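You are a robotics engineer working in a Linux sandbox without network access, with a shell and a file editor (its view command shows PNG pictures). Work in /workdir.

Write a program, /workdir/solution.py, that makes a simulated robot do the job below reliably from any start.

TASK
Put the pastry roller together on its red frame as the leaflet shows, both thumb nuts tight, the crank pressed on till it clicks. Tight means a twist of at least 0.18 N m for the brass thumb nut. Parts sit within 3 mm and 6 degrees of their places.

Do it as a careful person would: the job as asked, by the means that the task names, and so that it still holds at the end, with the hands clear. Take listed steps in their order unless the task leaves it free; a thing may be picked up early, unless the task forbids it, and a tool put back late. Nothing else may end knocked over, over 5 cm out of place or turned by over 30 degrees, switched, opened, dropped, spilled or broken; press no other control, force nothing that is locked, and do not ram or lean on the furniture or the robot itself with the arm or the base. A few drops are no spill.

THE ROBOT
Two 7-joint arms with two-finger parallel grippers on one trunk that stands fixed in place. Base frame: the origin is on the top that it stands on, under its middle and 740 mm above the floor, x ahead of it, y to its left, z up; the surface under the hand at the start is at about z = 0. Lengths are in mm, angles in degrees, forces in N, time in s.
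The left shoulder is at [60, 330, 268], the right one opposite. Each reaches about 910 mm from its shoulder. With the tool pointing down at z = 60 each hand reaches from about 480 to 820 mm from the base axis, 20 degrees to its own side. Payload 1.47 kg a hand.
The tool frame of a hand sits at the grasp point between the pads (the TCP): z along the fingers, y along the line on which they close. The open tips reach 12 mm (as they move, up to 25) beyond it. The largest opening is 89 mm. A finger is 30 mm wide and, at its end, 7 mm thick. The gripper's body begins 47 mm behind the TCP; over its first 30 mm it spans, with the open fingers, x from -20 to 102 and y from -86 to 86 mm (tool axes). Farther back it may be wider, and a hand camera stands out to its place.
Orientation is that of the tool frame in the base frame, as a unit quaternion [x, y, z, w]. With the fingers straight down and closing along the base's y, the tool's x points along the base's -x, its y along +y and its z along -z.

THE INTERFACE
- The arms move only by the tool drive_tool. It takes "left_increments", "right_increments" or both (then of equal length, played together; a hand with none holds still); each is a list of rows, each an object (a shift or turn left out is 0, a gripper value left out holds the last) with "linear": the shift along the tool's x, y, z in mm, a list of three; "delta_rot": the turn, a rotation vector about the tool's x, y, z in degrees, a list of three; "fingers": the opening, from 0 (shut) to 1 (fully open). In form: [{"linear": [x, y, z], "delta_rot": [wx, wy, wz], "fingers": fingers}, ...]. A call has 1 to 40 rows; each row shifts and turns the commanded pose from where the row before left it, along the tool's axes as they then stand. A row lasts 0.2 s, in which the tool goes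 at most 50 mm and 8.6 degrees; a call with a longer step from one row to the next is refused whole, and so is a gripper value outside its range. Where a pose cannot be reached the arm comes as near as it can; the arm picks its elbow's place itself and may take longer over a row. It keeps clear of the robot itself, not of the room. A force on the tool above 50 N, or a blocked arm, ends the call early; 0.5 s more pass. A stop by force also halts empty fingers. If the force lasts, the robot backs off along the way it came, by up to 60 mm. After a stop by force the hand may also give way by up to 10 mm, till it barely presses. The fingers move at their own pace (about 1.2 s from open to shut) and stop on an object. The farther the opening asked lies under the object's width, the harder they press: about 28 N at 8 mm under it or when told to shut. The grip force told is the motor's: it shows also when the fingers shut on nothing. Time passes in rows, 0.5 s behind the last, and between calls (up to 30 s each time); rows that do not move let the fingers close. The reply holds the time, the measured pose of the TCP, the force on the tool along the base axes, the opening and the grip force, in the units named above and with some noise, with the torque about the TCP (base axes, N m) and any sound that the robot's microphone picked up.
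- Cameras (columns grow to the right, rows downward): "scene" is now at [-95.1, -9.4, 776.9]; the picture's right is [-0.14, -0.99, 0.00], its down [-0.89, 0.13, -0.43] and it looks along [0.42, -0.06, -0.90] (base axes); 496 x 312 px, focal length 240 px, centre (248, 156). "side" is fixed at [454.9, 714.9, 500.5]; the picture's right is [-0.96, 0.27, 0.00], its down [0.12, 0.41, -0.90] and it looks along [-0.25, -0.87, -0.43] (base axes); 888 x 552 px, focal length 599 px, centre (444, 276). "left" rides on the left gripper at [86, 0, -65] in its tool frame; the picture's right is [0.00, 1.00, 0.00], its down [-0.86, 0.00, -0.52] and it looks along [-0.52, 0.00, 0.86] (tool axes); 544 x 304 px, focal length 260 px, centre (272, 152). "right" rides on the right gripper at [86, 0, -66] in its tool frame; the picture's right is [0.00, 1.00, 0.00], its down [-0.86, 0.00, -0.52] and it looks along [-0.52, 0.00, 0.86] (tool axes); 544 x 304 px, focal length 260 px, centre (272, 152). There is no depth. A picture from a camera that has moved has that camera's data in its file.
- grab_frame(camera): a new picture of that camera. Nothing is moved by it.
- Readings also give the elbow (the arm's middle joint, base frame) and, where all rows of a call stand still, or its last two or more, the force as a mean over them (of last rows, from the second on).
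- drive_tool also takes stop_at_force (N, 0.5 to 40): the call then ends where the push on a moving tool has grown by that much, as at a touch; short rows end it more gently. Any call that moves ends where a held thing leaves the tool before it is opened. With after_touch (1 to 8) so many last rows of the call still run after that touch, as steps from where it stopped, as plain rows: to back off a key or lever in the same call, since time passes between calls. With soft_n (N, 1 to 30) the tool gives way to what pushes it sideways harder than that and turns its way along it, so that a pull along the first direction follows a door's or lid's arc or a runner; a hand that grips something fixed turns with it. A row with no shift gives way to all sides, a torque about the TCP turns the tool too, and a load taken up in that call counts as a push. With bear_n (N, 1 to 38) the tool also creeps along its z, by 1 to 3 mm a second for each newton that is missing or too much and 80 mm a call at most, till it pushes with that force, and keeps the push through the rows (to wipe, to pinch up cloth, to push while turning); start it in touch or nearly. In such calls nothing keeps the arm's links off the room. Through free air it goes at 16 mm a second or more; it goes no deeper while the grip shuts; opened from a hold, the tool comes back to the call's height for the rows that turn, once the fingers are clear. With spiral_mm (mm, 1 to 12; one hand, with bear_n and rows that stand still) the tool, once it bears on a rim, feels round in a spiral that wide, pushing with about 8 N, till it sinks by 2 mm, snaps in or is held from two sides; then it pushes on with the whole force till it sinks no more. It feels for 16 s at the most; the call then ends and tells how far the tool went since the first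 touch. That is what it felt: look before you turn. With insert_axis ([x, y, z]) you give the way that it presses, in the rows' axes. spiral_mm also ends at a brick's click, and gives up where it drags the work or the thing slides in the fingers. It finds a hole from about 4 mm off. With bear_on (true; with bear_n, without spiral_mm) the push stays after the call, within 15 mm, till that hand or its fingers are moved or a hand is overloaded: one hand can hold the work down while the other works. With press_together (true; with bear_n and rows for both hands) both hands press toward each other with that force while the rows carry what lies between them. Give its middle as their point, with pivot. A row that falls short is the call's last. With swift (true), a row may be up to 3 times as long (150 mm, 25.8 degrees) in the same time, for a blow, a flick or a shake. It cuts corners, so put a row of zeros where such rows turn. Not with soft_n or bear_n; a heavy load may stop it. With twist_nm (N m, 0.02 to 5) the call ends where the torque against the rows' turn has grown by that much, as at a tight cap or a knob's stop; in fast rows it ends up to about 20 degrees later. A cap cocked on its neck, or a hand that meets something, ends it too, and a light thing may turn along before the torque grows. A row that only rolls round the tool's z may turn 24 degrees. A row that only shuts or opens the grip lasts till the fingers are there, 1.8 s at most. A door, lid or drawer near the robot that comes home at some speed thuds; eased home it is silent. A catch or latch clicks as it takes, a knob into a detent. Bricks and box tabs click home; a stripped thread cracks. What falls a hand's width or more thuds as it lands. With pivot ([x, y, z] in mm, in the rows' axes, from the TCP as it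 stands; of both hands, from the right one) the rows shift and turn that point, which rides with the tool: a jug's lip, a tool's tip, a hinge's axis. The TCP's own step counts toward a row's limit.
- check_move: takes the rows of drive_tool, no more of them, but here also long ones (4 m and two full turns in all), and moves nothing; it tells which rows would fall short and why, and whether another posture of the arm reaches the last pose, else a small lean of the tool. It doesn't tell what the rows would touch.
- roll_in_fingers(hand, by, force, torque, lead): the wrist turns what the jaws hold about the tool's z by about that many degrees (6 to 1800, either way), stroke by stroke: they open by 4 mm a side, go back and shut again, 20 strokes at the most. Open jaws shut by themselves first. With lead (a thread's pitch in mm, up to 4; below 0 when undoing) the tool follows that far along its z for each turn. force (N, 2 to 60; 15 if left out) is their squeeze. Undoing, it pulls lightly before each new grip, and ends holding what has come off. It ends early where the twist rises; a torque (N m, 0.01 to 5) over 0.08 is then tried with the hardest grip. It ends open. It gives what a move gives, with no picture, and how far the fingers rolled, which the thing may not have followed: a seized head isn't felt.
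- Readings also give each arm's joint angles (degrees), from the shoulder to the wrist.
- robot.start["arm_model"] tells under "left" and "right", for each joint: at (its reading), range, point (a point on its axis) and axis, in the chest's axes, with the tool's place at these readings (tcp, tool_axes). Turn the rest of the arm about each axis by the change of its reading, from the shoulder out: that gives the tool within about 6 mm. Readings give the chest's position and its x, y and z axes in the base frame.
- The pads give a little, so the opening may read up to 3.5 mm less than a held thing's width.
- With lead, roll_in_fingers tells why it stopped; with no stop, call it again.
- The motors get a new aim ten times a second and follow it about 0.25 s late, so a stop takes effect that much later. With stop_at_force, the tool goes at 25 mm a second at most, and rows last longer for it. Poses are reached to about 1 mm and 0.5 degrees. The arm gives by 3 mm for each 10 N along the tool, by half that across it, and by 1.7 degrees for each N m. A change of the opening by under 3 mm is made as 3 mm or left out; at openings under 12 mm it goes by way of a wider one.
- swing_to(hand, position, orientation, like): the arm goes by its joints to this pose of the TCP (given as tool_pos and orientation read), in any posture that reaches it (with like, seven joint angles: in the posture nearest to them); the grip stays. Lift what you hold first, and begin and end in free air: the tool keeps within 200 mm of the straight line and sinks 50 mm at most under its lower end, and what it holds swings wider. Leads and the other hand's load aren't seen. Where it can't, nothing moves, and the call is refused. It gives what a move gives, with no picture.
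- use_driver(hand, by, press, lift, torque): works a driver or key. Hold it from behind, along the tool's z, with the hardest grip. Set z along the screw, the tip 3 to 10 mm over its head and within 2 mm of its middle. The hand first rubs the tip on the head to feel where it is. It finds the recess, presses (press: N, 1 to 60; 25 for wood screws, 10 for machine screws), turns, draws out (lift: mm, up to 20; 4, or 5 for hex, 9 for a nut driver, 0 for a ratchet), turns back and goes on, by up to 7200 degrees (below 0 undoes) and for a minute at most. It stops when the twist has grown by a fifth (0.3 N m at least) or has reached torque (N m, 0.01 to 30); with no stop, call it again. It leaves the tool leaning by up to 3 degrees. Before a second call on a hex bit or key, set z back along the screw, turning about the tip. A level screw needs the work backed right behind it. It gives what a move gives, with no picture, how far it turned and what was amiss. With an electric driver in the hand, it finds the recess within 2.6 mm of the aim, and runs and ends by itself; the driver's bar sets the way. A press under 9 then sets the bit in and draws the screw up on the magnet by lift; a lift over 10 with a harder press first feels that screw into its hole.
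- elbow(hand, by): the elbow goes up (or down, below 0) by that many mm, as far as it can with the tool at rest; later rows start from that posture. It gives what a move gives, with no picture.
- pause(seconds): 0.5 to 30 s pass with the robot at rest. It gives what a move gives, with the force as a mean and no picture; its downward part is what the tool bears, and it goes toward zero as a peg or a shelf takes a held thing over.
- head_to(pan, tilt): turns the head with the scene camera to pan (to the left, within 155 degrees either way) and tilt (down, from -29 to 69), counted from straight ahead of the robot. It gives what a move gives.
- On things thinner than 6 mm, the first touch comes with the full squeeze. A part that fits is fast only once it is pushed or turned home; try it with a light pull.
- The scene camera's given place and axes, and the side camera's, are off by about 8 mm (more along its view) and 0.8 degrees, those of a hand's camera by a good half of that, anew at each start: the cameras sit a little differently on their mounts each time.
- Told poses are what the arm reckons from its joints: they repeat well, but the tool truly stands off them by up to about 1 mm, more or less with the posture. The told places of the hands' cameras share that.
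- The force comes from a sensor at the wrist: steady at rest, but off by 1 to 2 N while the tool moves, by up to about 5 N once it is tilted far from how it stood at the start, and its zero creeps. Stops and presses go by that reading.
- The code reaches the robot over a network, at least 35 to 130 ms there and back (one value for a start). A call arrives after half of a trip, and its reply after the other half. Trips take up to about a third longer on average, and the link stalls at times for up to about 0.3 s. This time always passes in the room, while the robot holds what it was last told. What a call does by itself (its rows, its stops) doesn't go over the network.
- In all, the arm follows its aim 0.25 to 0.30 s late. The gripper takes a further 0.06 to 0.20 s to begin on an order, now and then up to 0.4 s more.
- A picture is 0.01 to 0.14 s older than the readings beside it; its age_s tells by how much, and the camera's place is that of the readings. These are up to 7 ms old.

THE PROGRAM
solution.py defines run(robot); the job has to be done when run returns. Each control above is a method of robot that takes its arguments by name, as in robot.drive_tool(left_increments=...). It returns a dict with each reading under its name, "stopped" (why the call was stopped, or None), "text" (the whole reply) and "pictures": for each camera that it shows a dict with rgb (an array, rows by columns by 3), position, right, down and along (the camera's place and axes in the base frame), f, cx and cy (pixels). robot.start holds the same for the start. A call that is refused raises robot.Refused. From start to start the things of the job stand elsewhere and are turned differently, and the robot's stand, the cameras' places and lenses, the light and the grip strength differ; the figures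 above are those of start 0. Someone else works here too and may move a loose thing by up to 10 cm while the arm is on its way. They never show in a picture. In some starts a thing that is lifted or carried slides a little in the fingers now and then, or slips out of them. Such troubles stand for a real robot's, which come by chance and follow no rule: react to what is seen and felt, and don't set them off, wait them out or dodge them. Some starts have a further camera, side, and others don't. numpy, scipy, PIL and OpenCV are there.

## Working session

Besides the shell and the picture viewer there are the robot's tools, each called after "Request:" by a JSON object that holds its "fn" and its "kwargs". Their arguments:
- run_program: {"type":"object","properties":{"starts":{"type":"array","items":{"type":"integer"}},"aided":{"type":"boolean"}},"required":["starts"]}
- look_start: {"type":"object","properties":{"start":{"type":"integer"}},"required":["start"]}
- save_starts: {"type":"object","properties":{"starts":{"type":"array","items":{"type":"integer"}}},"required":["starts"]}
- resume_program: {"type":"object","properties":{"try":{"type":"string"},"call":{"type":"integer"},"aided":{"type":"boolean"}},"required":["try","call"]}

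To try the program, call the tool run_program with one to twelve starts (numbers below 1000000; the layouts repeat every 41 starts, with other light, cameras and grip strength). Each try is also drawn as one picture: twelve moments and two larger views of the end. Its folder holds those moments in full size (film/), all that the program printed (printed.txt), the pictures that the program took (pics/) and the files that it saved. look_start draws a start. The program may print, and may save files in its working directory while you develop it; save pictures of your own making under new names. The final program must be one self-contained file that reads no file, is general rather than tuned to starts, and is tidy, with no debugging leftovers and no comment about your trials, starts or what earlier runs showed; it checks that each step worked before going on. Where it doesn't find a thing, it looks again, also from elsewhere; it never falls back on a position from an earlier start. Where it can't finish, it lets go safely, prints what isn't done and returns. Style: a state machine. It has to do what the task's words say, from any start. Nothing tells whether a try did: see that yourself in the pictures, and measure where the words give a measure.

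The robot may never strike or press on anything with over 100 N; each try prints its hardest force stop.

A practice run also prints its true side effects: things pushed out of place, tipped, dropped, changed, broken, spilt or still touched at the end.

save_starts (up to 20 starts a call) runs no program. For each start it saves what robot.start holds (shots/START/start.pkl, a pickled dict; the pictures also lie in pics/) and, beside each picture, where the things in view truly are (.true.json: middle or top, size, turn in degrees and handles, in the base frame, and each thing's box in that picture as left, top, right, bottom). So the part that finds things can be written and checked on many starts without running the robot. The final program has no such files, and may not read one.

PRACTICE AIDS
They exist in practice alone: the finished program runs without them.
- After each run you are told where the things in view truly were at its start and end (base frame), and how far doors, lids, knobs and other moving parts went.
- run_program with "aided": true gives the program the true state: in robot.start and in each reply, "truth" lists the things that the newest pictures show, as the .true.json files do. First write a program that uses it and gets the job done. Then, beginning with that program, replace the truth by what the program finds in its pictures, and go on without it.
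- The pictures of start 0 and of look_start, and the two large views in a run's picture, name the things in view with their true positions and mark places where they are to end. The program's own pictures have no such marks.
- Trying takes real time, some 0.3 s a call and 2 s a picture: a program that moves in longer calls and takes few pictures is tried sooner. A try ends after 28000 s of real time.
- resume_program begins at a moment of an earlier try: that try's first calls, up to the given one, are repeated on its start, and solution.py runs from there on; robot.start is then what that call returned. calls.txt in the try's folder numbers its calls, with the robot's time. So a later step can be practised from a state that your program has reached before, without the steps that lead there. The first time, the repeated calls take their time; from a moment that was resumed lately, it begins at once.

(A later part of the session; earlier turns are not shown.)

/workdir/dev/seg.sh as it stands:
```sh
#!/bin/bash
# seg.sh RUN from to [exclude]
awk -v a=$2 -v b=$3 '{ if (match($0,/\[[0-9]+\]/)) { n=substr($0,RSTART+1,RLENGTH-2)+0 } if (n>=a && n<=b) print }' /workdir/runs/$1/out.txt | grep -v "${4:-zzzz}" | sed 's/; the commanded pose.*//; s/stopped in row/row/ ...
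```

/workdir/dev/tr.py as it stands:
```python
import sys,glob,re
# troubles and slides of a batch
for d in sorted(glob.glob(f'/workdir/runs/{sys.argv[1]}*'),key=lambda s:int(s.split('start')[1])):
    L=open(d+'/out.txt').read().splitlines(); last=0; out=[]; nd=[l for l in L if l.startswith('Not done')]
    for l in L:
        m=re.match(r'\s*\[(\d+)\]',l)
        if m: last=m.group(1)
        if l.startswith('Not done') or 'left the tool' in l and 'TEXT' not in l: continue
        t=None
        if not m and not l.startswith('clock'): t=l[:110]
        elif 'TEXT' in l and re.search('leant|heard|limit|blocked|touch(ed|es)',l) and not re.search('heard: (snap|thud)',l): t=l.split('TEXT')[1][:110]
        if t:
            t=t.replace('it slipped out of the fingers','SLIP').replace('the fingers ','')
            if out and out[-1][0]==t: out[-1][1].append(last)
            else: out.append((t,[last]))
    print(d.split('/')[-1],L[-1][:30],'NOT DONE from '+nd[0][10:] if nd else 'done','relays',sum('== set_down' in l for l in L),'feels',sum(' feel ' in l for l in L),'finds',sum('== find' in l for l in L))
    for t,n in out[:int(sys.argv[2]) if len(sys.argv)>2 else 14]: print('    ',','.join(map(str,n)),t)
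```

Request:
{"fn": "run_program", "kwargs": {"starts": [25,26,28,29,31,32,33,34], "aided": true}}

```text
start 25: the program ran to its end; ended at 1025 s after 501 calls; force stops 0; side effects: none; picture: runs/031_start25/film.png
truly, at the start (base frame, mm): bearing block middle [179.0, -108.0, 15.0], turned -178.0 degrees; bearing block middle [313.0, 185.0, 15.0], turned -85.0 degrees; roller spacer middle [230.0, 145.0, 5.0], turned 30.0 degrees; bearing block middle [408.0, 92.0, 15.0], turned -129.0 degrees; bearing block middle [266.0, 283.0, 15.0], turned 68.0 degrees; roller spacer middle [162.0, 80.0, 5.0], turned -126.0 degrees; wooden drive roller middle [275.0, -183.0, 18.0], turned -94.0 degrees; white top roller middle [287.0, -251.0, 18.0], turned -95.0 degrees; roller bridge middle [456.0, 251.0, 12.0], turned -20.0 degrees; feed chute middle [91.0, -134.0, 9.0], turned -178.0 degrees; brass thumb nut middle [137.0, -2.0, 9.0], turned -114.0 degrees; brass thumb nut middle [130.0, 168.0, 9.0], turned -12.0 degrees; roller crank middle [404.0, -327.0, 10.0], turned -12.0 degrees; pastry roller leaflet middle [554.0, -56.0, 133.0], turned -89.0 degrees; pink tiffin tier middle [275.0, -510.0, 15.0], turned 0.0 degrees; tiffin carrier leaflet middle [519.0, -770.0, 133.0], turned -90.0 degrees
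truly, at the end (base frame, mm): bearing block middle [289.0, 60.0, 109.0], turned -90.0 degrees; bearing block middle [290.0, -81.0, 70.0], turned 90.0 degrees; roller spacer middle [290.0, -80.0, 89.0], turned -90.0 degrees; bearing block middle [290.0, 60.0, 70.0], turned 90.0 degrees; bearing block middle [289.0, -80.0, 109.0], turned -90.0 degrees; roller spacer middle [290.0, 60.0, 89.0], turned 90.0 degrees; wooden drive roller middle [290.0, -17.0, 80.0], turned -180.0 degrees; white top roller middle [290.0, -9.0, 118.0], turned -180.0 degrees; roller bridge middle [290.0, -10.0, 136.0], turned -90.0 degrees; feed chute middle [235.0, -10.0, 102.0], turned 90.0 degrees; brass thumb nut middle [270.0, 60.0, 157.0], turned -119.0 degrees; brass thumb nut middle [310.0, -80.0, 157.0], turned 38.0 degrees; roller crank middle [289.0, -126.0, 54.0], turned -180.0 degrees; orange stamp button middle [400.0, 590.0, 10.0], turned -90.0 degrees; tiffin carrier leaflet middle [519.0, -770.0, 133.0], turned -90.0 degrees; blue tiffin lid middle [275.0, -638.0, 14.0], turned 0.0 degrees
[498] t=1019 == withdraw (crank)
  [499] travel right [ 300. -700.  330.] 340
clock 1025.4 real 1709 cpu 66

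start 26: the program ran to its end; ended at 1169 s after 568 calls; force stops 0; side effects: none; picture: runs/031_start26/film.png
truly, at the start (base frame, mm): bearing block middle [164.0, -250.0, 15.0], turned 75.0 degrees; bearing block middle [352.0, -16.0, 15.0], turned -147.0 degrees; roller spacer middle [455.0, -56.0, 5.0], turned -156.0 degrees; bearing block middle [227.0, -319.0, 15.0], turned 37.0 degrees; bearing block middle [114.0, -41.0, 15.0], turned 161.0 degrees; roller spacer middle [214.0, -73.0, 5.0], turned -89.0 degrees; wooden drive roller middle [393.0, -403.0, 18.0], turned -70.0 degrees; white top roller middle [308.0, -495.0, 18.0], turned -91.0 degrees; roller bridge middle [577.0, 30.0, 12.0], turned -22.0 degrees; feed chute middle [120.0, -473.0, 9.0], turned -170.0 degrees; brass thumb nut middle [412.0, -223.0, 9.0], turned -150.0 degrees; brass thumb nut middle [445.0, -167.0, 9.0], turned -98.0 degrees; roller crank middle [391.0, -585.0, 10.0], turned -30.0 degrees; green stamp shell middle [440.0, 170.0, 17.0], turned -100.0 degrees; yellow stamp shell middle [360.0, 170.0, 17.0], turned -90.0 degrees; pastry roller leaflet middle [613.0, -264.0, 133.0], turned -89.0 degrees
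truly, at the end (base frame, mm): bearing block middle [340.0, -330.0, 70.0], turned 90.0 degrees; bearing block middle [341.0, -190.0, 70.0], turned 90.0 degrees; roller spacer middle [340.0, -190.0, 89.0], turned 90.0 degrees; bearing block middle [341.0, -330.0, 109.0], turned 90.0 degrees; bearing block middle [341.0, -190.0, 109.0], turned 90.0 degrees; roller spacer middle [340.0, -330.0, 89.0], turned -90.0 degrees; wooden drive roller middle [341.0, -268.0, 79.0], turned 180.0 degrees; white top roller middle [341.0, -260.0, 118.0], turned 0.0 degrees; roller bridge middle [340.0, -260.0, 136.0], turned -90.0 degrees; feed chute middle [284.0, -260.0, 102.0], turned -90.0 degrees; brass thumb nut middle [360.0, -330.0, 157.0], turned 99.0 degrees; brass thumb nut middle [320.0, -190.0, 157.0], turned -166.0 degrees; roller crank middle [338.0, -376.0, 54.0], turned 180.0 degrees; pink tiffin tier middle [325.0, -760.0, 15.0], turned 0.0 degrees; stamp spring middle [390.0, 412.0, 11.0], turned -90.0 degrees; stamp spring middle [390.0, 340.0, 11.0], turned -90.0 degrees
[566] t=1165 == withdraw (crank)
  [567] travel right [ 300. -700.  330.] 207
clock 1169.0 real 1959 cpu 75

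start 28: the program ran to its end; ended at 960 s after 465 calls; force stops 0; side effects: none; picture: runs/031_start28/film.png
truly, at the start (base frame, mm): bearing block middle [445.0, -163.0, 15.0], turned -14.0 degrees; bearing block middle [296.0, 98.0, 15.0], turned 20.0 degrees; roller spacer middle [436.0, -19.0, 5.0], turned -36.0 degrees; bearing block middle [450.0, -244.0, 15.0], turned 103.0 degrees; bearing block middle [171.0, -104.0, 15.0], turned 2.0 degrees; roller spacer middle [222.0, -182.0, 5.0], turned -148.0 degrees; wooden drive roller middle [304.0, -296.0, 18.0], turned -91.0 degrees; white top roller middle [357.0, -378.0, 18.0], turned -87.0 degrees; roller bridge middle [441.0, 112.0, 12.0], turned -93.0 degrees; feed chute middle [181.0, -440.0, 9.0], turned -41.0 degrees; brass thumb nut middle [293.0, 177.0, 9.0], turned 127.0 degrees; brass thumb nut middle [261.0, 11.0, 9.0], turned 162.0 degrees; roller crank middle [406.0, -496.0, 10.0], turned -14.0 degrees; pink tiffin tier middle [325.0, -660.0, 15.0], turned 0.0 degrees; green tiffin tier middle [145.0, -660.0, 15.0], turned 0.0 degrees; pastry roller leaflet middle [619.0, -160.0, 133.0], turned -90.0 degrees
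truly, at the end (base frame, mm): bearing block middle [340.0, -90.0, 70.0], turned -90.0 degrees; bearing block middle [341.0, -90.0, 109.0], turned 90.0 degrees; roller spacer middle [340.0, -90.0, 89.0], turned -90.0 degrees; bearing block middle [341.0, -230.0, 70.0], turned 90.0 degrees; bearing block middle [341.0, -230.0, 109.0], turned -90.0 degrees; roller spacer middle [341.0, -230.0, 89.0], turned 90.0 degrees; wooden drive roller middle [341.0, -168.0, 80.0], turned -180.0 degrees; white top roller middle [340.0, -160.0, 118.0], turned 180.0 degrees; roller bridge middle [340.0, -160.0, 136.0], turned -90.0 degrees; feed chute middle [283.0, -160.0, 102.0], turned 90.0 degrees; brass thumb nut middle [360.0, -230.0, 157.0], turned -125.0 degrees; brass thumb nut middle [320.0, -90.0, 157.0], turned 101.0 degrees; roller crank middle [341.0, -276.0, 54.0], turned 179.0 degrees; pink tiffin tier middle [325.0, -660.0, 15.0], turned 0.0 degrees; stamp spring middle [390.0, 512.0, 11.0], turned -90.0 degrees; stamp spring middle [390.0, 440.0, 11.0], turned -90.0 degrees
[462] t=954 == withdraw (crank)
  [463] travel right [ 300. -700.  330.] 207
clock 960.2 real 1670 cpu 58

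start 29: the program ran to its end; ended at 1053 s after 503 calls; force stops 0; side effects: none; picture: runs/031_start29/film.png
truly, at the start (base frame, mm): bearing block middle [359.0, -94.0, 15.0], turned 12.0 degrees; bearing block middle [199.0, -53.0, 15.0], turned 105.0 degrees; roller spacer middle [198.0, -148.0, 5.0], turned 144.0 degrees; bearing block middle [460.0, -230.0, 15.0], turned -153.0 degrees; bearing block middle [346.0, -149.0, 15.0], turned -83.0 degrees; roller spacer middle [262.0, -116.0, 5.0], turned 51.0 degrees; wooden drive roller middle [259.0, -411.0, 18.0], turned -84.0 degrees; white top roller middle [393.0, -479.0, 18.0], turned -85.0 degrees; roller bridge middle [429.0, -25.0, 12.0], turned -87.0 degrees; feed chute middle [84.0, -511.0, 9.0], turned 84.0 degrees; brass thumb nut middle [222.0, -219.0, 9.0], turned 72.0 degrees; brass thumb nut middle [238.0, 15.0, 9.0], turned -129.0 degrees; roller crank middle [386.0, -590.0, 10.0], turned 15.0 degrees; yellow stamp shell middle [360.0, 170.0, 17.0], turned -90.0 degrees; green stamp shell middle [440.0, 170.0, 17.0], turned -100.0 degrees; orange stamp shell middle [280.0, 170.0, 17.0], turned -82.0 degrees
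truly, at the end (base frame, mm): bearing block middle [340.0, -330.0, 70.0], turned -90.0 degrees; bearing block middle [340.0, -189.0, 109.0], turned 90.0 degrees; roller spacer middle [340.0, -330.0, 89.0], turned 90.0 degrees; bearing block middle [341.0, -190.0, 70.0], turned -90.0 degrees; bearing block middle [340.0, -330.0, 109.0], turned -90.0 degrees; roller spacer middle [340.0, -189.0, 89.0], turned -90.0 degrees; wooden drive roller middle [341.0, -268.0, 80.0], turned 180.0 degrees; white top roller middle [340.0, -260.0, 118.0], turned 0.0 degrees; roller bridge middle [340.0, -260.0, 136.0], turned -90.0 degrees; feed chute middle [285.0, -261.0, 102.0], turned -90.0 degrees; brass thumb nut middle [360.0, -330.0, 157.0], turned -152.0 degrees; brass thumb nut middle [320.0, -190.0, 157.0], turned 149.0 degrees; roller crank middle [339.0, -376.0, 54.0], turned 180.0 degrees; stamp spring middle [390.0, 412.0, 11.0], turned -90.0 degrees; pink tiffin tier middle [325.0, -760.0, 15.0], turned 0.0 degrees; stamp spring middle [390.0, 340.0, 11.0], turned -90.0 degrees
[501] t=1049 == withdraw (crank)
  [502] travel right [ 300. -700.  330.] 207
clock 1052.5 real 1771 cpu 61

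start 31: the program ran to its end; ended at 1145 s after 567 calls; force stops 0; side effects: none; picture: runs/031_start31/film.png
truly, at the start (base frame, mm): bearing block middle [415.0, 6.0, 15.0], turned 146.0 degrees; bearing block middle [202.0, 311.0, 15.0], turned 143.0 degrees; roller spacer middle [369.0, 136.0, 5.0], turned -15.0 degrees; bearing block middle [473.0, 260.0, 15.0], turned 19.0 degrees; bearing block middle [227.0, 220.0, 15.0], turned -175.0 degrees; roller spacer middle [297.0, 187.0, 5.0], turned -79.0 degrees; wooden drive roller middle [340.0, -182.0, 18.0], turned -88.0 degrees; white top roller middle [335.0, -250.0, 18.0], turned -96.0 degrees; roller bridge middle [391.0, 272.0, 12.0], turned -94.0 degrees; feed chute middle [131.0, -16.0, 9.0], turned 125.0 degrees; brass thumb nut middle [308.0, 371.0, 9.0], turned -1.0 degrees; brass thumb nut middle [137.0, 228.0, 9.0], turned 173.0 degrees; roller crank middle [203.0, -334.0, 10.0], turned 15.0 degrees; pastry roller leaflet middle [570.0, -14.0, 133.0], turned -88.0 degrees; pink tiffin tier middle [275.0, -510.0, 15.0], turned 0.0 degrees
truly, at the end (base frame, mm): bearing block middle [290.0, 60.0, 70.0], turned 90.0 degrees; bearing block middle [289.0, -80.0, 109.0], turned 90.0 degrees; roller spacer middle [290.0, 60.0, 89.0], turned -90.0 degrees; bearing block middle [291.0, -80.0, 70.0], turned -90.0 degrees; bearing block middle [290.0, 60.0, 109.0], turned 90.0 degrees; roller spacer middle [291.0, -80.0, 89.0], turned -90.0 degrees; wooden drive roller middle [291.0, -18.0, 79.0], turned -180.0 degrees; white top roller middle [289.0, -10.0, 118.0], turned 0.0 degrees; roller bridge middle [290.0, -10.0, 136.0], turned 90.0 degrees; feed chute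 middle [233.0, -10.0, 102.0], turned -90.0 degrees; brass thumb nut middle [270.0, 60.0, 157.0], turned -139.0 degrees; brass thumb nut middle [310.0, -80.0, 157.0], turned 85.0 degrees; roller crank middle [288.0, -126.0, 54.0], turned -180.0 degrees; stamp spring middle [340.0, 590.0, 11.0], turned -90.0 degrees; blue tiffin lid middle [275.0, -638.0, 14.0], turned 0.0 degrees; orange stamp button middle [400.0, 590.0, 10.0], turned -90.0 degrees
[564] t=1138 == withdraw (crank)
  [565] travel right [ 300. -700.  330.] 207
clock 1144.9 real 1894 cpu 69

start 32: the program ran to its end; ended at 1060 s after 523 calls; force stops 0; side effects: none; picture: runs/031_start32/film.png
truly, at the start (base frame, mm): bearing block middle [220.0, 99.0, 15.0], turned 23.0 degrees; bearing block middle [209.0, 207.0, 15.0], turned 60.0 degrees; roller spacer middle [460.0, 294.0, 5.0], turned -49.0 degrees; bearing block middle [167.0, -39.0, 15.0], turned -92.0 degrees; bearing block middle [302.0, 143.0, 15.0], turned -72.0 degrees; roller spacer middle [429.0, -12.0, 5.0], turned -148.0 degrees; wooden drive roller middle [379.0, -215.0, 18.0], turned -69.0 degrees; white top roller middle [347.0, -304.0, 18.0], turned -91.0 degrees; roller bridge middle [447.0, 165.0, 12.0], turned -95.0 degrees; feed chute middle [184.0, -116.0, 9.0], turned 177.0 degrees; brass thumb nut middle [274.0, 64.0, 9.0], turned -79.0 degrees; brass thumb nut middle [197.0, 12.0, 9.0], turned -121.0 degrees; roller crank middle [493.0, -317.0, 10.0], turned 12.0 degrees; pastry roller leaflet middle [604.0, -49.0, 133.0], turned -91.0 degrees; pink tiffin tier middle [325.0, -560.0, 15.0], turned 0.0 degrees
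truly, at the end (base frame, mm): bearing block middle [339.0, 10.0, 70.0], turned -90.0 degrees; bearing block middle [340.0, -130.0, 109.0], turned 90.0 degrees; roller spacer middle [340.0, 10.0, 89.0], turned 90.0 degrees; bearing block middle [339.0, -130.0, 70.0], turned 90.0 degrees; bearing block middle [339.0, 10.0, 109.0], turned -90.0 degrees; roller spacer middle [339.0, -130.0, 89.0], turned -90.0 degrees; wooden drive roller middle [340.0, -68.0, 80.0], turned -180.0 degrees; white top roller middle [339.0, -60.0, 118.0], turned 0.0 degrees; roller bridge middle [339.0, -60.0, 136.0], turned 90.0 degrees; feed chute middle [284.0, -61.0, 102.0], turned 89.0 degrees; brass thumb nut middle [360.0, -130.0, 157.0], turned 77.0 degrees; brass thumb nut middle [320.0, 10.0, 157.0], turned -36.0 degrees; roller crank middle [337.0, -176.0, 54.0], turned -180.0 degrees; blue tiffin lid middle [325.0, -688.0, 14.0], turned 0.0 degrees; stamp spring middle [390.0, 612.0, 11.0], turned -90.0 degrees; stamp spring middle [390.0, 540.0, 11.0], turned -90.0 degrees
[520] t=1053 == withdraw (crank)
  [521] travel right [ 300. -700.  330.] 207
clock 1060.3 real 1773 cpu 66

start 33: the program ran to its end; ended at 1117 s after 534 calls; force stops 0; side effects: none; picture: runs/031_start33/film.png
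truly, at the start (base frame, mm): bearing block middle [254.0, 174.0, 15.0], turned 155.0 degrees; bearing block middle [534.0, 187.0, 15.0], turned -51.0 degrees; roller spacer middle [410.0, 66.0, 5.0], turned 71.0 degrees; bearing block middle [293.0, 249.0, 15.0], turned 28.0 degrees; bearing block middle [191.0, 322.0, 15.0], turned 14.0 degrees; roller spacer middle [208.0, 77.0, 5.0], turned -169.0 degrees; wooden drive roller middle [346.0, -204.0, 18.0], turned -89.0 degrees; white top roller middle [333.0, -274.0, 18.0], turned -92.0 degrees; roller bridge middle [410.0, 182.0, 12.0], turned -89.0 degrees; feed chute middle [141.0, -178.0, 9.0], turned 82.0 degrees; brass thumb nut middle [461.0, -84.0, 9.0], turned -111.0 degrees; brass thumb nut middle [165.0, 154.0, 9.0], turned 84.0 degrees; roller crank middle [278.0, -356.0, 10.0], turned 4.0 degrees; pastry roller leaflet middle [615.0, -102.0, 133.0], turned -88.0 degrees
truly, at the end (base frame, mm): bearing block middle [341.0, -130.0, 70.0], turned -90.0 degrees; bearing block middle [340.0, 11.0, 70.0], turned -90.0 degrees; roller spacer middle [341.0, -130.0, 89.0], turned -90.0 degrees; bearing block middle [340.0, -130.0, 109.0], turned 90.0 degrees; bearing block middle [340.0, 11.0, 109.0], turned 90.0 degrees; roller spacer middle [340.0, 11.0, 89.0], turned 90.0 degrees; wooden drive roller middle [341.0, -67.0, 80.0], turned -180.0 degrees; white top roller middle [340.0, -60.0, 118.0], turned 0.0 degrees; roller bridge middle [340.0, -60.0, 136.0], turned -90.0 degrees; feed chute middle [284.0, -59.0, 102.0], turned 90.0 degrees; brass thumb nut middle [320.0, 10.0, 157.0], turned 137.0 degrees; brass thumb nut middle [360.0, -130.0, 157.0], turned -23.0 degrees; roller crank middle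 [348.0, -176.0, 55.0], turned 0.0 degrees; blue tiffin lid middle [325.0, -688.0, 14.0], turned 0.0 degrees; stamp spring middle [390.0, 612.0, 11.0], turned -90.0 degrees; stamp spring middle [390.0, 540.0, 11.0], turned -90.0 degrees
[531] t=1110 == withdraw (crank)
  [532] travel right [ 300. -700.  330.] 207
clock 1117.4 real 1778 cpu 64

start 34: the program ran to its end; ended at 1161 s after 546 calls; force stops 0; side effects: none; picture: runs/031_start34/film.png
truly, at the start (base frame, mm): bearing block middle [141.0, -33.0, 15.0], turned -78.0 degrees; bearing block middle [128.0, -91.0, 15.0], turned -51.0 degrees; roller spacer middle [232.0, 301.0, 5.0], turned 118.0 degrees; bearing block middle [381.0, 34.0, 15.0], turned 177.0 degrees; bearing block middle [157.0, 58.0, 15.0], turned -139.0 degrees; roller spacer middle [96.0, 232.0, 5.0], turned 27.0 degrees; wooden drive roller middle [282.0, -210.0, 18.0], turned -101.0 degrees; white top roller middle [309.0, -292.0, 18.0], turned -91.0 degrees; roller bridge middle [383.0, 230.0, 12.0], turned -113.0 degrees; feed chute middle [396.0, -89.0, 9.0], turned -134.0 degrees; brass thumb nut middle [260.0, 83.0, 9.0], turned 158.0 degrees; brass thumb nut middle [177.0, 154.0, 9.0], turned -162.0 degrees; roller crank middle [332.0, -392.0, 10.0], turned 8.0 degrees; pastry roller leaflet middle [569.0, -78.0, 133.0], turned -91.0 degrees; pink tiffin tier middle [275.0, -560.0, 15.0], turned 0.0 degrees
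truly, at the end (base frame, mm): bearing block middle [291.0, -130.0, 109.0], turned 90.0 degrees; bearing block middle [291.0, 10.0, 109.0], turned -90.0 degrees; roller spacer middle [291.0, 10.0, 89.0], turned 90.0 degrees; bearing block middle [291.0, -130.0, 70.0], turned 90.0 degrees; bearing block middle [290.0, 11.0, 70.0], turned -90.0 degrees; roller spacer middle [291.0, -130.0, 89.0], turned -90.0 degrees; wooden drive roller middle [291.0, -67.0, 80.0], turned -180.0 degrees; white top roller middle [291.0, -60.0, 118.0], turned 0.0 degrees; roller bridge middle [290.0, -60.0, 136.0], turned 90.0 degrees; feed chute middle [234.0, -61.0, 102.0], turned -90.0 degrees; brass thumb nut middle [270.0, 10.0, 157.0], turned -57.0 degrees; brass thumb nut middle [310.0, -130.0, 157.0], turned -7.0 degrees; roller crank middle [296.0, -176.0, 54.0], turned 0.0 degrees; stamp spring middle [340.0, 612.0, 11.0], turned -90.0 degrees; blue tiffin lid middle [275.0, -688.0, 14.0], turned 0.0 degrees; stamp spring middle [340.0, 540.0, 11.0], turned -90.0 degrees
[543] t=1154 == withdraw (crank)
  [544] travel right [ 300. -700.  330.] 207
clock 1161.1 real 1873 cpu 72
```

```bash
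cd /workdir; python3 dev/tr.py 031; cat /tmp/plan.txt
```

```text
031_start25 clock 1025.4 real 1709 cpu 66 done relays 1 feels 3 finds 1
031_start26 clock 1169.0 real 1959 cpu 75 done relays 5 feels 4 finds 0
031_start28 clock 960.2 real 1670 cpu 58 done relays 0 feels 3 finds 0
031_start29 clock 1052.5 real 1771 cpu 61 done relays 2 feels 3 finds 1
031_start31 clock 1144.9 real 1894 cpu 69 done relays 4 feels 4 finds 0
     228 upper left block: it does not go on
031_start32 clock 1060.3 real 1773 cpu 66 done relays 2 feels 0 finds 1
     447 chute: the arm can't reach its place
031_start33 clock 1117.4 real 1778 cpu 64 done relays 2 feels 2 finds 1
     217 upper left block: SLIP
031_start34 clock 1161.1 real 1873 cpu 72 done relays 3 feels 2 finds 2
     403 bridge: it met something in front of its place
     403 bridge: SLIP
0 [290. -60.] -147 15s  beR7 beR11 be~R4/30w55 th~R5/30w26 ch~R6/30w4
1 [340. -12.] -147 5s  sp~L2/30w14 be~L2/30w55 be~L2/38w15 thL0 thL0 ch~R5/15w4
2 [ 340. -263.] -147 4s  be~R1/30w15 be~R3/30w15 th~R3/38w25
3 [ 340. -363.] -147 4s  sp~R3/38w14 sp~R4/38w55 th~R1/15w25
4 [340. -47.] -147 5s  beL1 br~L2/30w21 thR7
5 [ 290. -119.] -147 7s  beL0 beL3 brL0 thXXXX[210. -61.] ch~R8/15w4
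6 [340. -63.] -147 5s  beL0 sp~R5/15w55 be~R2/30w55 brL0 th~L2/30w25
7 [340. -87.] -147 3s  spL1 be~L2/30w15 brL0
8 [340. -22.] -147 5s  beL0 be~L1/15w55 be~L2/30w55 brL1 th~L3/38w26 ch~R6/30w4
9 [340. -57.] -147 6s  sp~R1/15w14 be~R1/30w55 brL0 thR7 th~L2/38w25 ch~R4/15w4
10 [ 290. -110.] -147 7s  spR9 be~L2/38w15 be~R8/38w55 brL0 ch~R4/15w4 cr~R1/30w6
11 [ 340. -268.] -147 3s  sp~R2/30w55 be~R2/38w55 be~R2/38w55
12 [340. -93.] -147 2s  spL2 beL0 beR12 brL0 chL7
13 [290. -73.] -147 4s  spL0 spL14 beL0 beL5 brL1 ch~R6/15w4
14 [290. -16.] -147 5s  beL1 spL0 spL1 be~L2/38w15 be~L2/30w15 brL0 cr~R2/38w6
15 [340. -53.] -147 4s  spL0 beL0 th~L3/38w26 chL14
16 [340. -68.] -147 3s  sp~L3/30w55 be~L2/38w55 thL0 thL0 ch~R6/30w4
17 [340. -73.] -147 3s  beL0 sp~L3/15w14 beL0 be~L1/30w15 brL0 thL0 cr~R2/30w6
18 [340. -65.] -147 4s  spL1 spL1 beR9 be~L2/30w55 brL0 th~L3/38w25 ch~R7/30w4
19 [ 340. -175.] -147 4s  spXXXX[ 354. -272.] be~L2/38w55 thL0 ch~R6/30w4
20 [290. -55.] -147 3s  sp~L2/30w55 beL4 brL0 thL1 ch~R4/15w4
21 [340. -56.] -147 4s  spL2 sp~L4/38w55 beL1 brL0 thL4 ch~R4/38w54
22 [ 340. -255.] -147 3s  be~R2/38w15 be~R3/38w15
23 [290. -52.] -147 2s  sp~L3/30w14 beL0
24 [290.  -4.] -147 3s  beL2 be~L2/30w15 be~L2/38w55 brL0
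25 [290. -36.] -147 4s  beL1 beL2 beR7 brL0 th~L2/30w26 chL3
/workdir/dev/t_plan.py:37: RuntimeWarning: invalid value encountered in arccos
  line+=f' {step.kind.name[:2]}~{p.arm.hand[0].upper()}{p.cost-DETOUR:.0f}/{np.degrees(np.arccos(-p.tool[2,2])):.0f}w{p.grip.width:.0f}'+('' if ok else 'NOSTOP' if so is None else 'UNHANDY')
26 [ 340. -256.] -147 10s  be~R2/38w55 be~L3/15w55 be~R10/55w15 th~R4/nanw26 ch~R4/15w4
27 [ 340. -258.] -147 6s  spL0 sp~L100/0w14 be~R8/45w55 be~R12/45w55 brL3 ch~R3/15w4
28 [ 340. -149.] -147 2s  spL6 beL0
29 [ 340. -264.] -147 6s  be~R2/30w55 th~R4/38w26
30 [290. -14.] -147 6s  be~L3/38w15 be~L3/0w55 be~R5/15w55 brL0 thL0 thL0 ch~R4/38w54
31 [290. -35.] -147 4s  beL0 beR9 be~L2/38w55 brL0 thL2 th~L3/38w26 chL0 cr~R2/38w6
32 [340. -68.] -147 3s  spL0 be~L1/30w15 brL0 crR9
33 [340. -57.] -147 2s  beL0 be~L2/38w55 brL0
34 [290. -63.] -147 5s  sp~L2/30w14 sp~L4/38w14 be~L2/15w55 brL0
35 [ 340. -134.] -147 3s  spL2 brL0 thL0 ch~R5/38w54
36 [ 290. -105.] -147 9s  spL7 be~R4/38w55 brL0 th~R2/15w26 ch~R5/38w54
37 [ 340. -252.] -147 2s  spR7 be~R2/38w15 brL1
38 [ 340. -279.] -147 4s  be~R3/30w55 be~L86/15w15 thL0 ch~R4/15w4
39 [ 340. -132.] -147 2s 
```

```bash
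cd /workdir; dev/seg.sh 031_start31 205 262; echo ======; dev/seg.sh 031_start34 380 450
```

```text
[205] t=317 == approach (upper left block)
 [206] confirm bearing block [225.91 219.97 14.67] [ 0.47 -0.35 -0.17 -0. -0. -0.08] [0.89 0.89 0.94 0.7 1. 0.94 1. ]
 [208] confirm bearing block [225.94 219.67 14.52] [ 0.01 -0.17 -0.31 -0. -0. -0. ] [0.8 0.8 0.89 0.67 1. 0.97 1. ]
 [210] at grasp [ 0.25 -0.19 -0.3 ] [ 0.1 -0.1 0. ]
[210] t=323 == grasp (upper left block)
 [213] gripped 14.0 [ 0. -0.1 0. ] [ 0.02 -0.29 -0.05 -0. 0. 0.01] [0.76 0.33 0.37]
 [213] aside [0. 0. 0.]
 [216] load 14.0 [0.84 0.84] [-0.34 0.73 -1.07] [-0.34 0.73 -1.07]
[216] t=328 == offer (upper left block)
 [217] travel right [289.91 60.08 250.35] 130
 [220] load 14.0 [0.89 0.89] [-0.11 0.42 -1.24] [-0.11 0.42 -1.24]
 [222] load 14.0 [0.83 0.83] [-0.21 0.56 -1.09] [-0.21 0.56 -1.09]
 [222] target [-0.24 -0.45 0.12 -0. 0. 0.15] [0.8 0.55]
 [223] aim [ 0.03 -0.03 -0.06] [-0.2 0.27 0.05]
 [224] aim [-0.07 0.37 0.24] [-0.2 0.27 0.05]
[224] t=338 == lower (upper left block)
 [225] sink 46.74 [0.23 0.77] [ 0.2 -0.4 -0.2] [0.07 0.04 0.01] True
 [226] sink 4.54 [-0.27 0.27] [ 0.2 -0.3 -0.3] [0.07 0.01 0. ] True
 [227] TEXT row 4 (right hand): touch
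 [227] sink 4.14 [0.03 0.87] [-0.2 -0.3 0.6] [0.02 0.02 0. ] False
 [228] TEXT the right tool went since the first touch: [-0.3, -0.1, -0.1]
 [228] feel 3.93 [-0.2 0. -0.2] None
upper left block: it does not go on
[228] t=363 == recover (upper left block)
 [230] load 14.0 [0.73 0.73] [0.51 1.93 3.44] [0.51 1.93 3.44]
 [230] SLID 2.41 0.0
[230] t=368 == set_down (upper left block)
 [231] travel right [260.34 190.11 110.75] 280
 [233] load 14.0 [0.88 0.88] [-0.01 2. -1.21] [-0.01 2. -1.21]
 [235] TEXT row 9 (right hand): touch
 [235] set down [0.66 1.19 1.55] [-0.1 -0.3 0.5]
[238] t=378 == choose (upper left block)
 [238] try upper left block True right 1.86 [260. 190. 15.] [-0. -0. -1.] 32 
 [239] travel right [260. 190. 148.] 130
[240] t=380 == approach (upper left block)
 [241] confirm bearing block [260.95 191.45 14.76] [ 0.99 1.48 -0.13 -0. -0. -0.46] [0.92 0.92 0.94 0.81 1. 0.95 1. ]
 [243] confirm bearing block [260.45 191.51 14.73] [-0.22 0.08 -0.13 -0. -0. 0.1 ] [0.87 0.87 0.91 0.73 1. 0.97 1. ]
 [245] at grasp [-0.05 0.15 -0. ] [-0.1 -0.4 0. ]
[245] t=386 == grasp (upper left block)
 [248] gripped 14.0 [ 0. -0.6 0.2] [-0.22 -0.04 -0.03 -0. 0. -0.23] [0.89 0.46 0.37]
 [248] aside [0. 0. 0.]
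 [251] load 14.0 [0.89 0.89] [-0.18 0.53 -0.95] [-0.18 0.53 -0.95]
[251] t=391 == offer (upper left block)
 [252] travel right [289.73 59.91 250.13] 130
 [254] load 14.0 [0.85 0.85] [ 0.05 0.24 -1.4 ] [ 0.05 0.24 -1.4 ]
 [256] load 14.0 [0.81 0.81] [-0.14 0.54 -1.11] [-0.14 0.54 -1.11]
 [256] target [ 0.03 -0.19 0.15 -0. -0. 0.07] [0.81 0.55]
 [257] aim [ 0.04 0.18 -0.18] [-0.11 0.06 -0.1 ]
 [258] aim [ 0.24 0.48 -0.38] [-0.11 0.06 -0.1 ]
[258] t=399 == lower (upper left block)
 [259] sink 45.82 [0.44 0.28] [ 0.2 -0.3 -0.2] [0.06 0.03 0. ] True
 [260] sink 4.22 [0.14 0.28] [ 0. -0.4 -0.2] [0.08 0. 0. ] True
 [261] sink -0.28 [0.04 0.38] [ 0.2 -0.7 2.4] [0.1 0.01 0.01] True
======
 [380] on frame -0.12 [ 1.26 0.68 -0.12 0.56 0. 0.02] [0.88 0.89 0.83 0.91 0.98]
[380] t=587 == choose (bridge)
 [380] try bridge True left 0.14 [382.23 230.48 12. ] [-0. 0. -1.] 39.2 
 [381] travel right [ 300. -700. 330.] 207
 [384] travel left [382.23 230.48 141.92] 330
 [387] TEXT left hand out of reach, approached as far as the arm can: row 1
[387] t=600 == approach (bridge)
 [388] confirm bridge [383.17 229.85 12.05] [ 0.94 -0.62 0.03 0. -0. 0.05] [0.81 0.81 0.81 0.8 1. 0.9 1. ]
 [390] confirm bridge [382.94 229.72 12.04] [-0.14 -0.07 0.06 0. -0. 0.03] [0.79 0.79 0.81 0.73 0.97 0.86 1. ]
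 [392] at grasp [ 0.85 -0.07 -0.28] [ 0. -0.4 0.1]
[392] t=607 == grasp (bridge)
 [395] gripped 22.0 [ 0.3 -0.2 -0.1] [-0.48 -0.77 0.02 0. -0. 0.18] [0.74 0.69 0.51]
 [395] aside [0. 0. 0.]
 [398] load 22.0 [0.74 0.74] [ 0.03 -0.07 0.13] [ 0.03 -0.07 0.13]
[398] t=612 == offer (bridge)
 [399] travel left [289.46 -60.34 244.28] 130
 [402] load 22.0 [0.67 0.67] [0.17 4.19 0.49] [0.17 4.19 0.49]
 [402] SLID 4.38 0.0
 [403] TEXT row 8 (left hand): the held thing left the tool
bridge: it met something in front of its place
[403] t=620 == recover (bridge)
bridge: it slipped out of the fingers
[405] t=622 == recover (bridge)
[406] t=625 == choose (bridge)
[406] t=625 == find (bridge)
 [407] travel left [274.29 -59.19 216. ] 294
 [411] travel left [305.69 -59.19 216. ] 216
 [415] review chute [395.91 -88.65 9. ] [ 0.03 -0.67 -0.07 -0. 0. 0.01] [0.86 0.33]
 [415] review thumb nut [259.74 82.83 8.65] [ 0.4 -0.42 0.02 -0. 0. -0. ] [0.58 1. ]
 [415] on frame -0.18 [-0.22 -0.5 -0.18 0.1 -0.02 -0.09] [0.85 0.86 0.81 0.89 0.86]
[415] t=638 == inspect (bridge)
 [416] on frame -0.51 [-0.61 -0.63 -0.51 -0.12 0.68 0.03] [0.87 0.89 0.82 0.81 0.89]
[416] t=638 == choose (left thumb nut)
 [416] try left thumb nut True left 3.62 [260.13 82.42 8.65] [-0. -0. -1.] 43.6 
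 [417] travel left [260.13 82.42 136.76] 216
 [419] TEXT left hand out of reach, approached as far as the arm can: row 1
[419] t=648 == approach (left thumb nut)
 [420] confirm thumb nut [260.75 81.96 8.52] [ 0.62 -0.42 -0.06 -0. -0. 0. ] [0.78 0.78 0.82 0.73 1. 0.98 1. ]
 [422] confirm thumb nut [260.34 81.57 8.29] [-0.12 -0.09 -0.16 -0. -0. 0. ] [0.65 0.65 0.72 0.71 1. 0.95 1. ]
 [424] at grasp [-0.05 -0.54 -0.14] [ 0.4 -0.3 0. ]
[424] t=654 == grasp (left thumb nut)
 [427] gripped 25.6 [ 0. -0.2 0.1] [-0.04 0.03 -0.01 0. -0. 0. ] [0.87 0.56 0.54]
 [427] aside [0. 0. 0.]
 [430] load 25.6 [0.77 0.77] [-0.84 0.91 -0.32] [-0.84 0.91 -0.32]
[430] t=660 == offer (left thumb nut)
 [431] travel left [269.52 10.45 239.01] 225
 [434] load 25.6 [0.78 0.78] [-1.25 1.51 0.6 ] [-1.25 1.51 0.6 ]
 [436] load 25.6 [0.78 0.78] [-1.46 1.69 0.63] [-1.46 1.69 0.63]
 [436] target [ 0.35 -0.41 0.02 -0. 0. -0.26] [0.73 0.13]
 [437] aim [-0.28 0.26 0.26] [0.16 0.16 0.46]
 [438] aim [-0.88 -0.44 0.36] [0.16 0.16 0.46]
[438] t=673 == screw (left thumb nut)
 [439] TEXT row 8 (left hand): touch
 [439] sink 7.56 [0.12 0.06] [ 0.9 -0.3 0.6] [0.06 0.05 0. ] False
[442] t=679 == tighten (left thumb nut)
 [443] TEXT fingers rolled: 750.0
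 [443] TEXT strokes: 6
 [443] rolled [269.8 9.8 184.7] [ 0.4 -0.4 -0.1] [0.07 0.08 0. ] [ 44.2 -14.1 12.5 138.9 2.7 54.8 -65.8]
 [444] TEXT fingers rolled: 750.0
 [444] TEXT strokes: 6
 [444] rolled [268.5 9.5 181.8] [ 0.1 -0.5 -0.2] [ 0.09 0.04 -0.01] [ 43.9 -14.5 12.9 139.9 3.3 53.3 -96.4]
 [445] TEXT fingers rolled: 725.0
 [445] TEXT strokes: 7
 [445] TEXT stopped: the twist at the wrist rose to the torque asked for
 [445] rolled [269.2 10.6 178.1] [ 0.1 -0.5 -0.1] [ 0.09 0.04 -0.01] [ 29.5 -15.2 26.5 139.9 8.1 53.6 7. ]
[445] t=851 == withdraw_from_part (left thumb nut)
[447] t=855 == inspect (left thumb nut)
 [448] on frame -2.02 [-0.53 0.01 -2.02 0.07 -0.27 -0. ] [0.86 0.86 0.87 1. 0.83]
[448] t=855 == choose (right thumb nut)
 [448] try right thumb nut True right 4.39 [175.84 153.64 8.65] [ 0. -0. -1.] 43.6 
```

```bash
cd /workdir; dev/seg.sh 031_start32 425 500 "sink\|aim"
```

```text
[425] t=772 == tighten (right thumb nut)
 [426] TEXT fingers rolled: 750.0
 [426] TEXT strokes: 6
 [426] rolled [ 360.4 -130.1 184.9] [0.1 0. 0.1] [ 0.01 0. -0.01] [ 26.1 20.9 35.1 101.3 -12.9 62.4 -54.7]
 [427] TEXT fingers rolled: 750.0
 [427] TEXT strokes: 6
 [427] rolled [ 359.8 -130.5 182.3] [ 0.3 -0.7 0.3] [ 0.1 0.05 -0.01] [ 23.4 22.5 38.7 100.5 -14.9 63.5 -83.5]
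 [428] TEXT left hand out of reach, approached as far as the arm can: row 1
 [429] TEXT fingers rolled: 681.0
 [429] TEXT strokes: 6
 [429] TEXT stopped: the twist at the wrist rose to the torque asked for
 [429] rolled [ 360.6 -130.6 181.1] [-0.1 -0.3 0. ] [ 0.05 -0.01 -0.01] [ 39.3 19.2 19.8 101.2 -6.6 61.7 3.3]
[429] t=933 == withdraw_from_part (right thumb nut)
[431] t=936 == inspect (right thumb nut)
 [432] on frame -1.42 [-0.51 0.24 -1.42 -0.11 -0.23 -0. ] [0.85 0.79 0.91 1. 0.89]
[432] t=936 == choose (chute)
 [432] try chute True left 2.3 [ 184. -116.25 9. ] [ 0. 0. -1.] 21.5 
 [433] travel left [ 129.84 -113.15 135.22] 231
[434] t=940 == approach (chute)
 [435] confirm chute [ 183.99 -115.71 8.08] [-0.09 0.42 -0.61 -0. 0. -0.01] [0.81 0.81 0.78 0.91 1. 0.99 1. ]
 [437] confirm chute [ 184.07 -116.04 8.31] [ 0.1 -0.14 -0.65 -0. -0. -0.01] [0.92 0.92 0.85 0.92 0.98 0.98 1. ]
 [439] at grasp [0.06 0.25 0.22] [ 0.1 -0.3 0.6]
[439] t=946 == grasp (chute)
 [442] gripped 3.8 [ 0.1 -0.4 0.6] [-0.8 -0.38 -0.24 -0. 0. -0.07] [0.8 0.79 0.75]
 [442] aside [0. 0. 0.]
 [445] load 3.8 [0.87 0.87] [-0.13 0.16 0.36] [-0.13 0.16 0.36]
[445] t=951 == offer (chute)
 [446] check: left hand would fall short: row 1, 2, 3, 4, 5, 6, 7, 8, 9, 10 (row 1: the arm would meet the other arm; short by 86.0 mm and 0.0 degrees
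 [447] check: left hand would fall short: row 1, 2, 3, 4, 5, 6, 7, 8, 9, 10, 11, 12, 13, 14, 15, 16 (row 1: the arm would meet the other arm; short by
 [447] travel left [284.49 -6.52 174.24] None
chute: the arm can't reach its place
[447] t=951 == recover (chute)
 [449] load 3.8 [0.88 0.88] [-0.15 0.29 0.24] [-0.15 0.29 0.24]
[449] t=954 == set_down (chute)
 [450] travel left [ 206.11 -116.99 95.24] 130
 [453] load 3.8 [0.8 0.8] [-0.36 0.56 0.41] [-0.36 0.56 0.41]
 [455] TEXT row 9 (left hand): touch
 [455] set down [-0.21 -0.61 -0.24] [0.1 0.1 0.4]
[458] t=968 == choose (chute)
 [458] try chute True left 0.32 [160. -90. 9.] [ 0. 0. -1.] 21.5 
 [459] travel left [ 206.98 -117.13 135.22] 130
[462] t=976 == approach (chute)
 [463] confirm chute [159.36 -89.68 7.93] [-0.6 0.15 -0.71 -0. -0. 0.16] [0.87 0.87 0.85 0.89 1. 0.99 1. ]
 [465] confirm chute [159.26 -89.65 7.92] [-0.1 0.15 -0.99 -0. -0. -0.01] [0.97 0.97 0.92 0.91 0.97 0.99 1. ]
 [467] at grasp [-0.05 -0.49 0.02] [ 0.1 -0.4 0.4]
[467] t=982 == grasp (chute)
 [470] gripped 3.8 [ 0.1 -0.7 0.2] [ 0.34 -0.26 -0.2 -0. -0. 0.18] [0.85 0.89 0.75]
 [470] aside [0. 0. 0.]
 [473] load 3.8 [0.89 0.89] [-0.16 0.15 0.37] [-0.16 0.15 0.37]
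[473] t=987 == offer (chute)
 [474] travel left [284.15 -6.11 174.3 ] 180
 [477] load 3.8 [0.86 0.86] [-0.31 0.41 0.23] [-0.31 0.41 0.23]
 [479] load 3.8 [0.85 0.85] [-0.44 0.41 0.43] [-0.44 0.41 0.43]
 [479] target [-0.21 0.13 -0.04 -0. -0. 0.09] [0.84 0.07]
[481] t=999 == lower (chute)
[485] t=1005 == withdraw_from_part (chute)
[487] t=1007 == inspect (chute)
 [488] on frame -0.35 [-0.07 -0.55 -0.35 0.12 0.21 -0.57] [0.95 0.97 0.9 1. 0.99]
[488] t=1007 == choose (crank)
 [488] try crank True right 0.14 [ 493.46 -317.81 9.61] [-0. -0. -1.] 24 
 [491] travel right [ 490.83 -305.08 131.44] 327
[493] t=1018 == approach (crank)
 [494] confirm crank [ 493.02 -317.69 9.3 ] [-0.32 0.15 -0.16 -0. -0. -0.11] [0.82 0.82 0.85 0.67 1. 0.99 1. ]
 [496] confirm crank [ 492.88 -317.64 9.33] [-0.15 0.02 -0.25 0. 0. 0.01] [0.72 0.72 0.85 0.59 0.95 0.99 0.99]
 [498] at grasp [-0.2 1.07 0.04] [ 0.7 -0.1 -0.1]
[498] t=1024 == grasp (crank)
```

```bash
cd /workdir; cat dev/moves.py; python3 dev/moves.py 031_start31 90 270 | cut -c1-170; grep -n "centred\| end \[" runs/031_start*/out.txt | grep -v "end \[np.float64([-0-9.]*)\]" | sed 's/np.float64//g' | cut -c1-150
```

```text
import sys,pickle,numpy as np
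# how the true things moved during a run
P=pickle.load(open(f'/workdir/runs/{sys.argv[1]}/pics.pkl','rb')); last={}
lo,hi=(int(sys.argv[2]),int(sys.argv[3])) if len(sys.argv)>3 else (0,9999)
for n,h,p,rd in P:
    for t in rd.get('truth') or []:
        if 'centre' not in t: continue
        pos=np.array(t['centre']); k=t['name']; old=last.setdefault(k,[])
        if not any(np.abs(pos-o).max()<=3 for o in old):
            old.append(pos)
            if lo<=n<=hi and pos[2]<int(sys.argv[4] if len(sys.argv)>4 else 999): print(n,k,pos.round(),t.get('yaw'),t.get('tilt'))
92 bearing block [473. 260.  67.] 19.0 0
96 bearing block [293. -81. 222.] -90.0 0
98 bearing block [291. -81. 191.] -90.0 0
108 bearing block [290. -80.  70.] -90.0 0
122 wooden drive roller [ 339. -182.   69.] -88.0 90
126 wooden drive roller [291. -19. 151.] -180.0 90
128 wooden drive roller [291. -20. 120.] -180.0 90
143 wooden drive roller [291. -19.  80.] -180.0 90
157 roller spacer [370. 136.  58.] -14.0 0
160 roller spacer [290.  61. 212.] -90.0 0
162 roller spacer [291.  61. 181.] -90.0 0
171 roller spacer [290.  60.  90.] -90.0 0
184 roller spacer [297. 187.  56.] -79.0 0
187 roller spacer [290. -80. 212.] -90.0 0
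189 roller spacer [290. -80. 181.] -90.0 0
199 roller spacer [291. -80.  90.] -90.0 0
216 bearing block [226. 220.  67.] -175.0 0
230 bearing block [289.  60. 200.] 90.0 0
233 bearing block [262. 189.  75.] 120.0 1
241 bearing block [261. 191.  15.] 120.0 0
251 bearing block [261. 191.  67.] 120.0 0
266 bearing block [290.  60. 109.] 90.0 0
runs/031_start25/out.txt:139:  [136] end [(-1.8000939032635181), (3.2999525950859505)] [ 0.4 -0.6 -1.7]
runs/031_start25/out.txt:140:  [138] centred [ 0.07  0.35 79.91]
runs/031_start25/out.txt:293:  [315] end [(-3.0991794596218267), (1.1004884393179526)] [ 1.7 -0.8 -2.4]
runs/031_start25/out.txt:294:  [317] centred [ -1.08   0.34 120.07]
runs/031_start26/out.txt:146:  [160] end [(-3.4997313831211008), (1.400088522551963)] [ 0.3 -0.6 -1.3]
runs/031_start26/out.txt:147:  [162] centred [ 0.41 -0.17 79.55]
runs/031_start26/out.txt:320:  [370] end [(-1.9002885026757972), (2.199693416739232)] [-0.3 -0.7 -1.5]
runs/031_start26/out.txt:321:  [372] centred [  1.31   0.42 118.59]
runs/031_start28/out.txt:136:  [136] end [(-2.5999995771905158), (2.0000571334974206)] [-0.6 -0.3 -1.7]
runs/031_start28/out.txt:137:  [138] centred [ 0.95  0.23 80.25]
runs/031_start28/out.txt:274:  [297] end [(-1.99984346362397), (2.6998434013253005)] [ 0.1 -0.8 -2. ]
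runs/031_start28/out.txt:275:  [299] centred [  0.8    0.29 118.92]
runs/031_start29/out.txt:142:  [147] end [(-0.9994482942317651), (3.3001777957502973)] [-0.5 -0.5 -1.6]
runs/031_start29/out.txt:143:  [149] centred [ 0.64  0.27 79.45]
runs/031_start29/out.txt:296:  [319] end [(-2.100084297347647), (2.600339305468036)] [ 0.6 -1.  -1.8]
runs/031_start29/out.txt:297:  [321] centred [ -0.53  -0.15 118.64]
runs/031_start31/out.txt:142:  [136] end [(-1.9004998956336072), (2.900123069323542)] [-0.8 -1.  -1.2]
runs/031_start31/out.txt:143:  [138] centred [-0.33  0.39 79.39]
runs/031_start31/out.txt:328:  [352] end [(-3.1997432161003685), (1.500983496088098)] [ 0.1 -0.9 -1.8]
runs/031_start31/out.txt:329:  [354] centred [ -0.74  -0.33 118.43]
runs/031_start32/out.txt:132:  [134] end [(-2.2999711791915294), (2.4000143992625906)] [ 2.2 -0.4 -2. ]
runs/031_start32/out.txt:133:  [136] centred [-0.94  0.15 79.55]
runs/031_start32/out.txt:291:  [325] end [(-2.1994311836673517), (2.599430783235645)] [ 0.6 -1.1 -2. ]
runs/031_start32/out.txt:292:  [327] centred [ -0.6    0.06 118.97]
runs/031_start33/out.txt:134:  [137] end [(-4.000117150408942), (2.9388885390948264e-08)] [-0.7  0.3 -1.7]
runs/031_start33/out.txt:135:  [139] centred [ 0.75 -0.86 81.  ]
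runs/031_start33/out.txt:330:  [368] end [(-2.6003970787757873), (2.7006632103174244)] [-0.4  0.1 -2. ]
runs/031_start33/out.txt:331:  [370] centred [ -0.01  -0.43 118.29]
runs/031_start34/out.txt:133:  [138] end [(-2.300572357253361), (2.8014433874587903)] [ 0.2 -1.  -1.7]
runs/031_start34/out.txt:134:  [140] centred [ 0.75 -0.38 80.2 ]
runs/031_start34/out.txt:331:  [373] end [(-2.400818980846874), (2.8008174571654796)] [-0.5 -1.7 -1.8]
runs/031_start34/out.txt:332:  [375] centred [  0.96   0.56 118.82]
```

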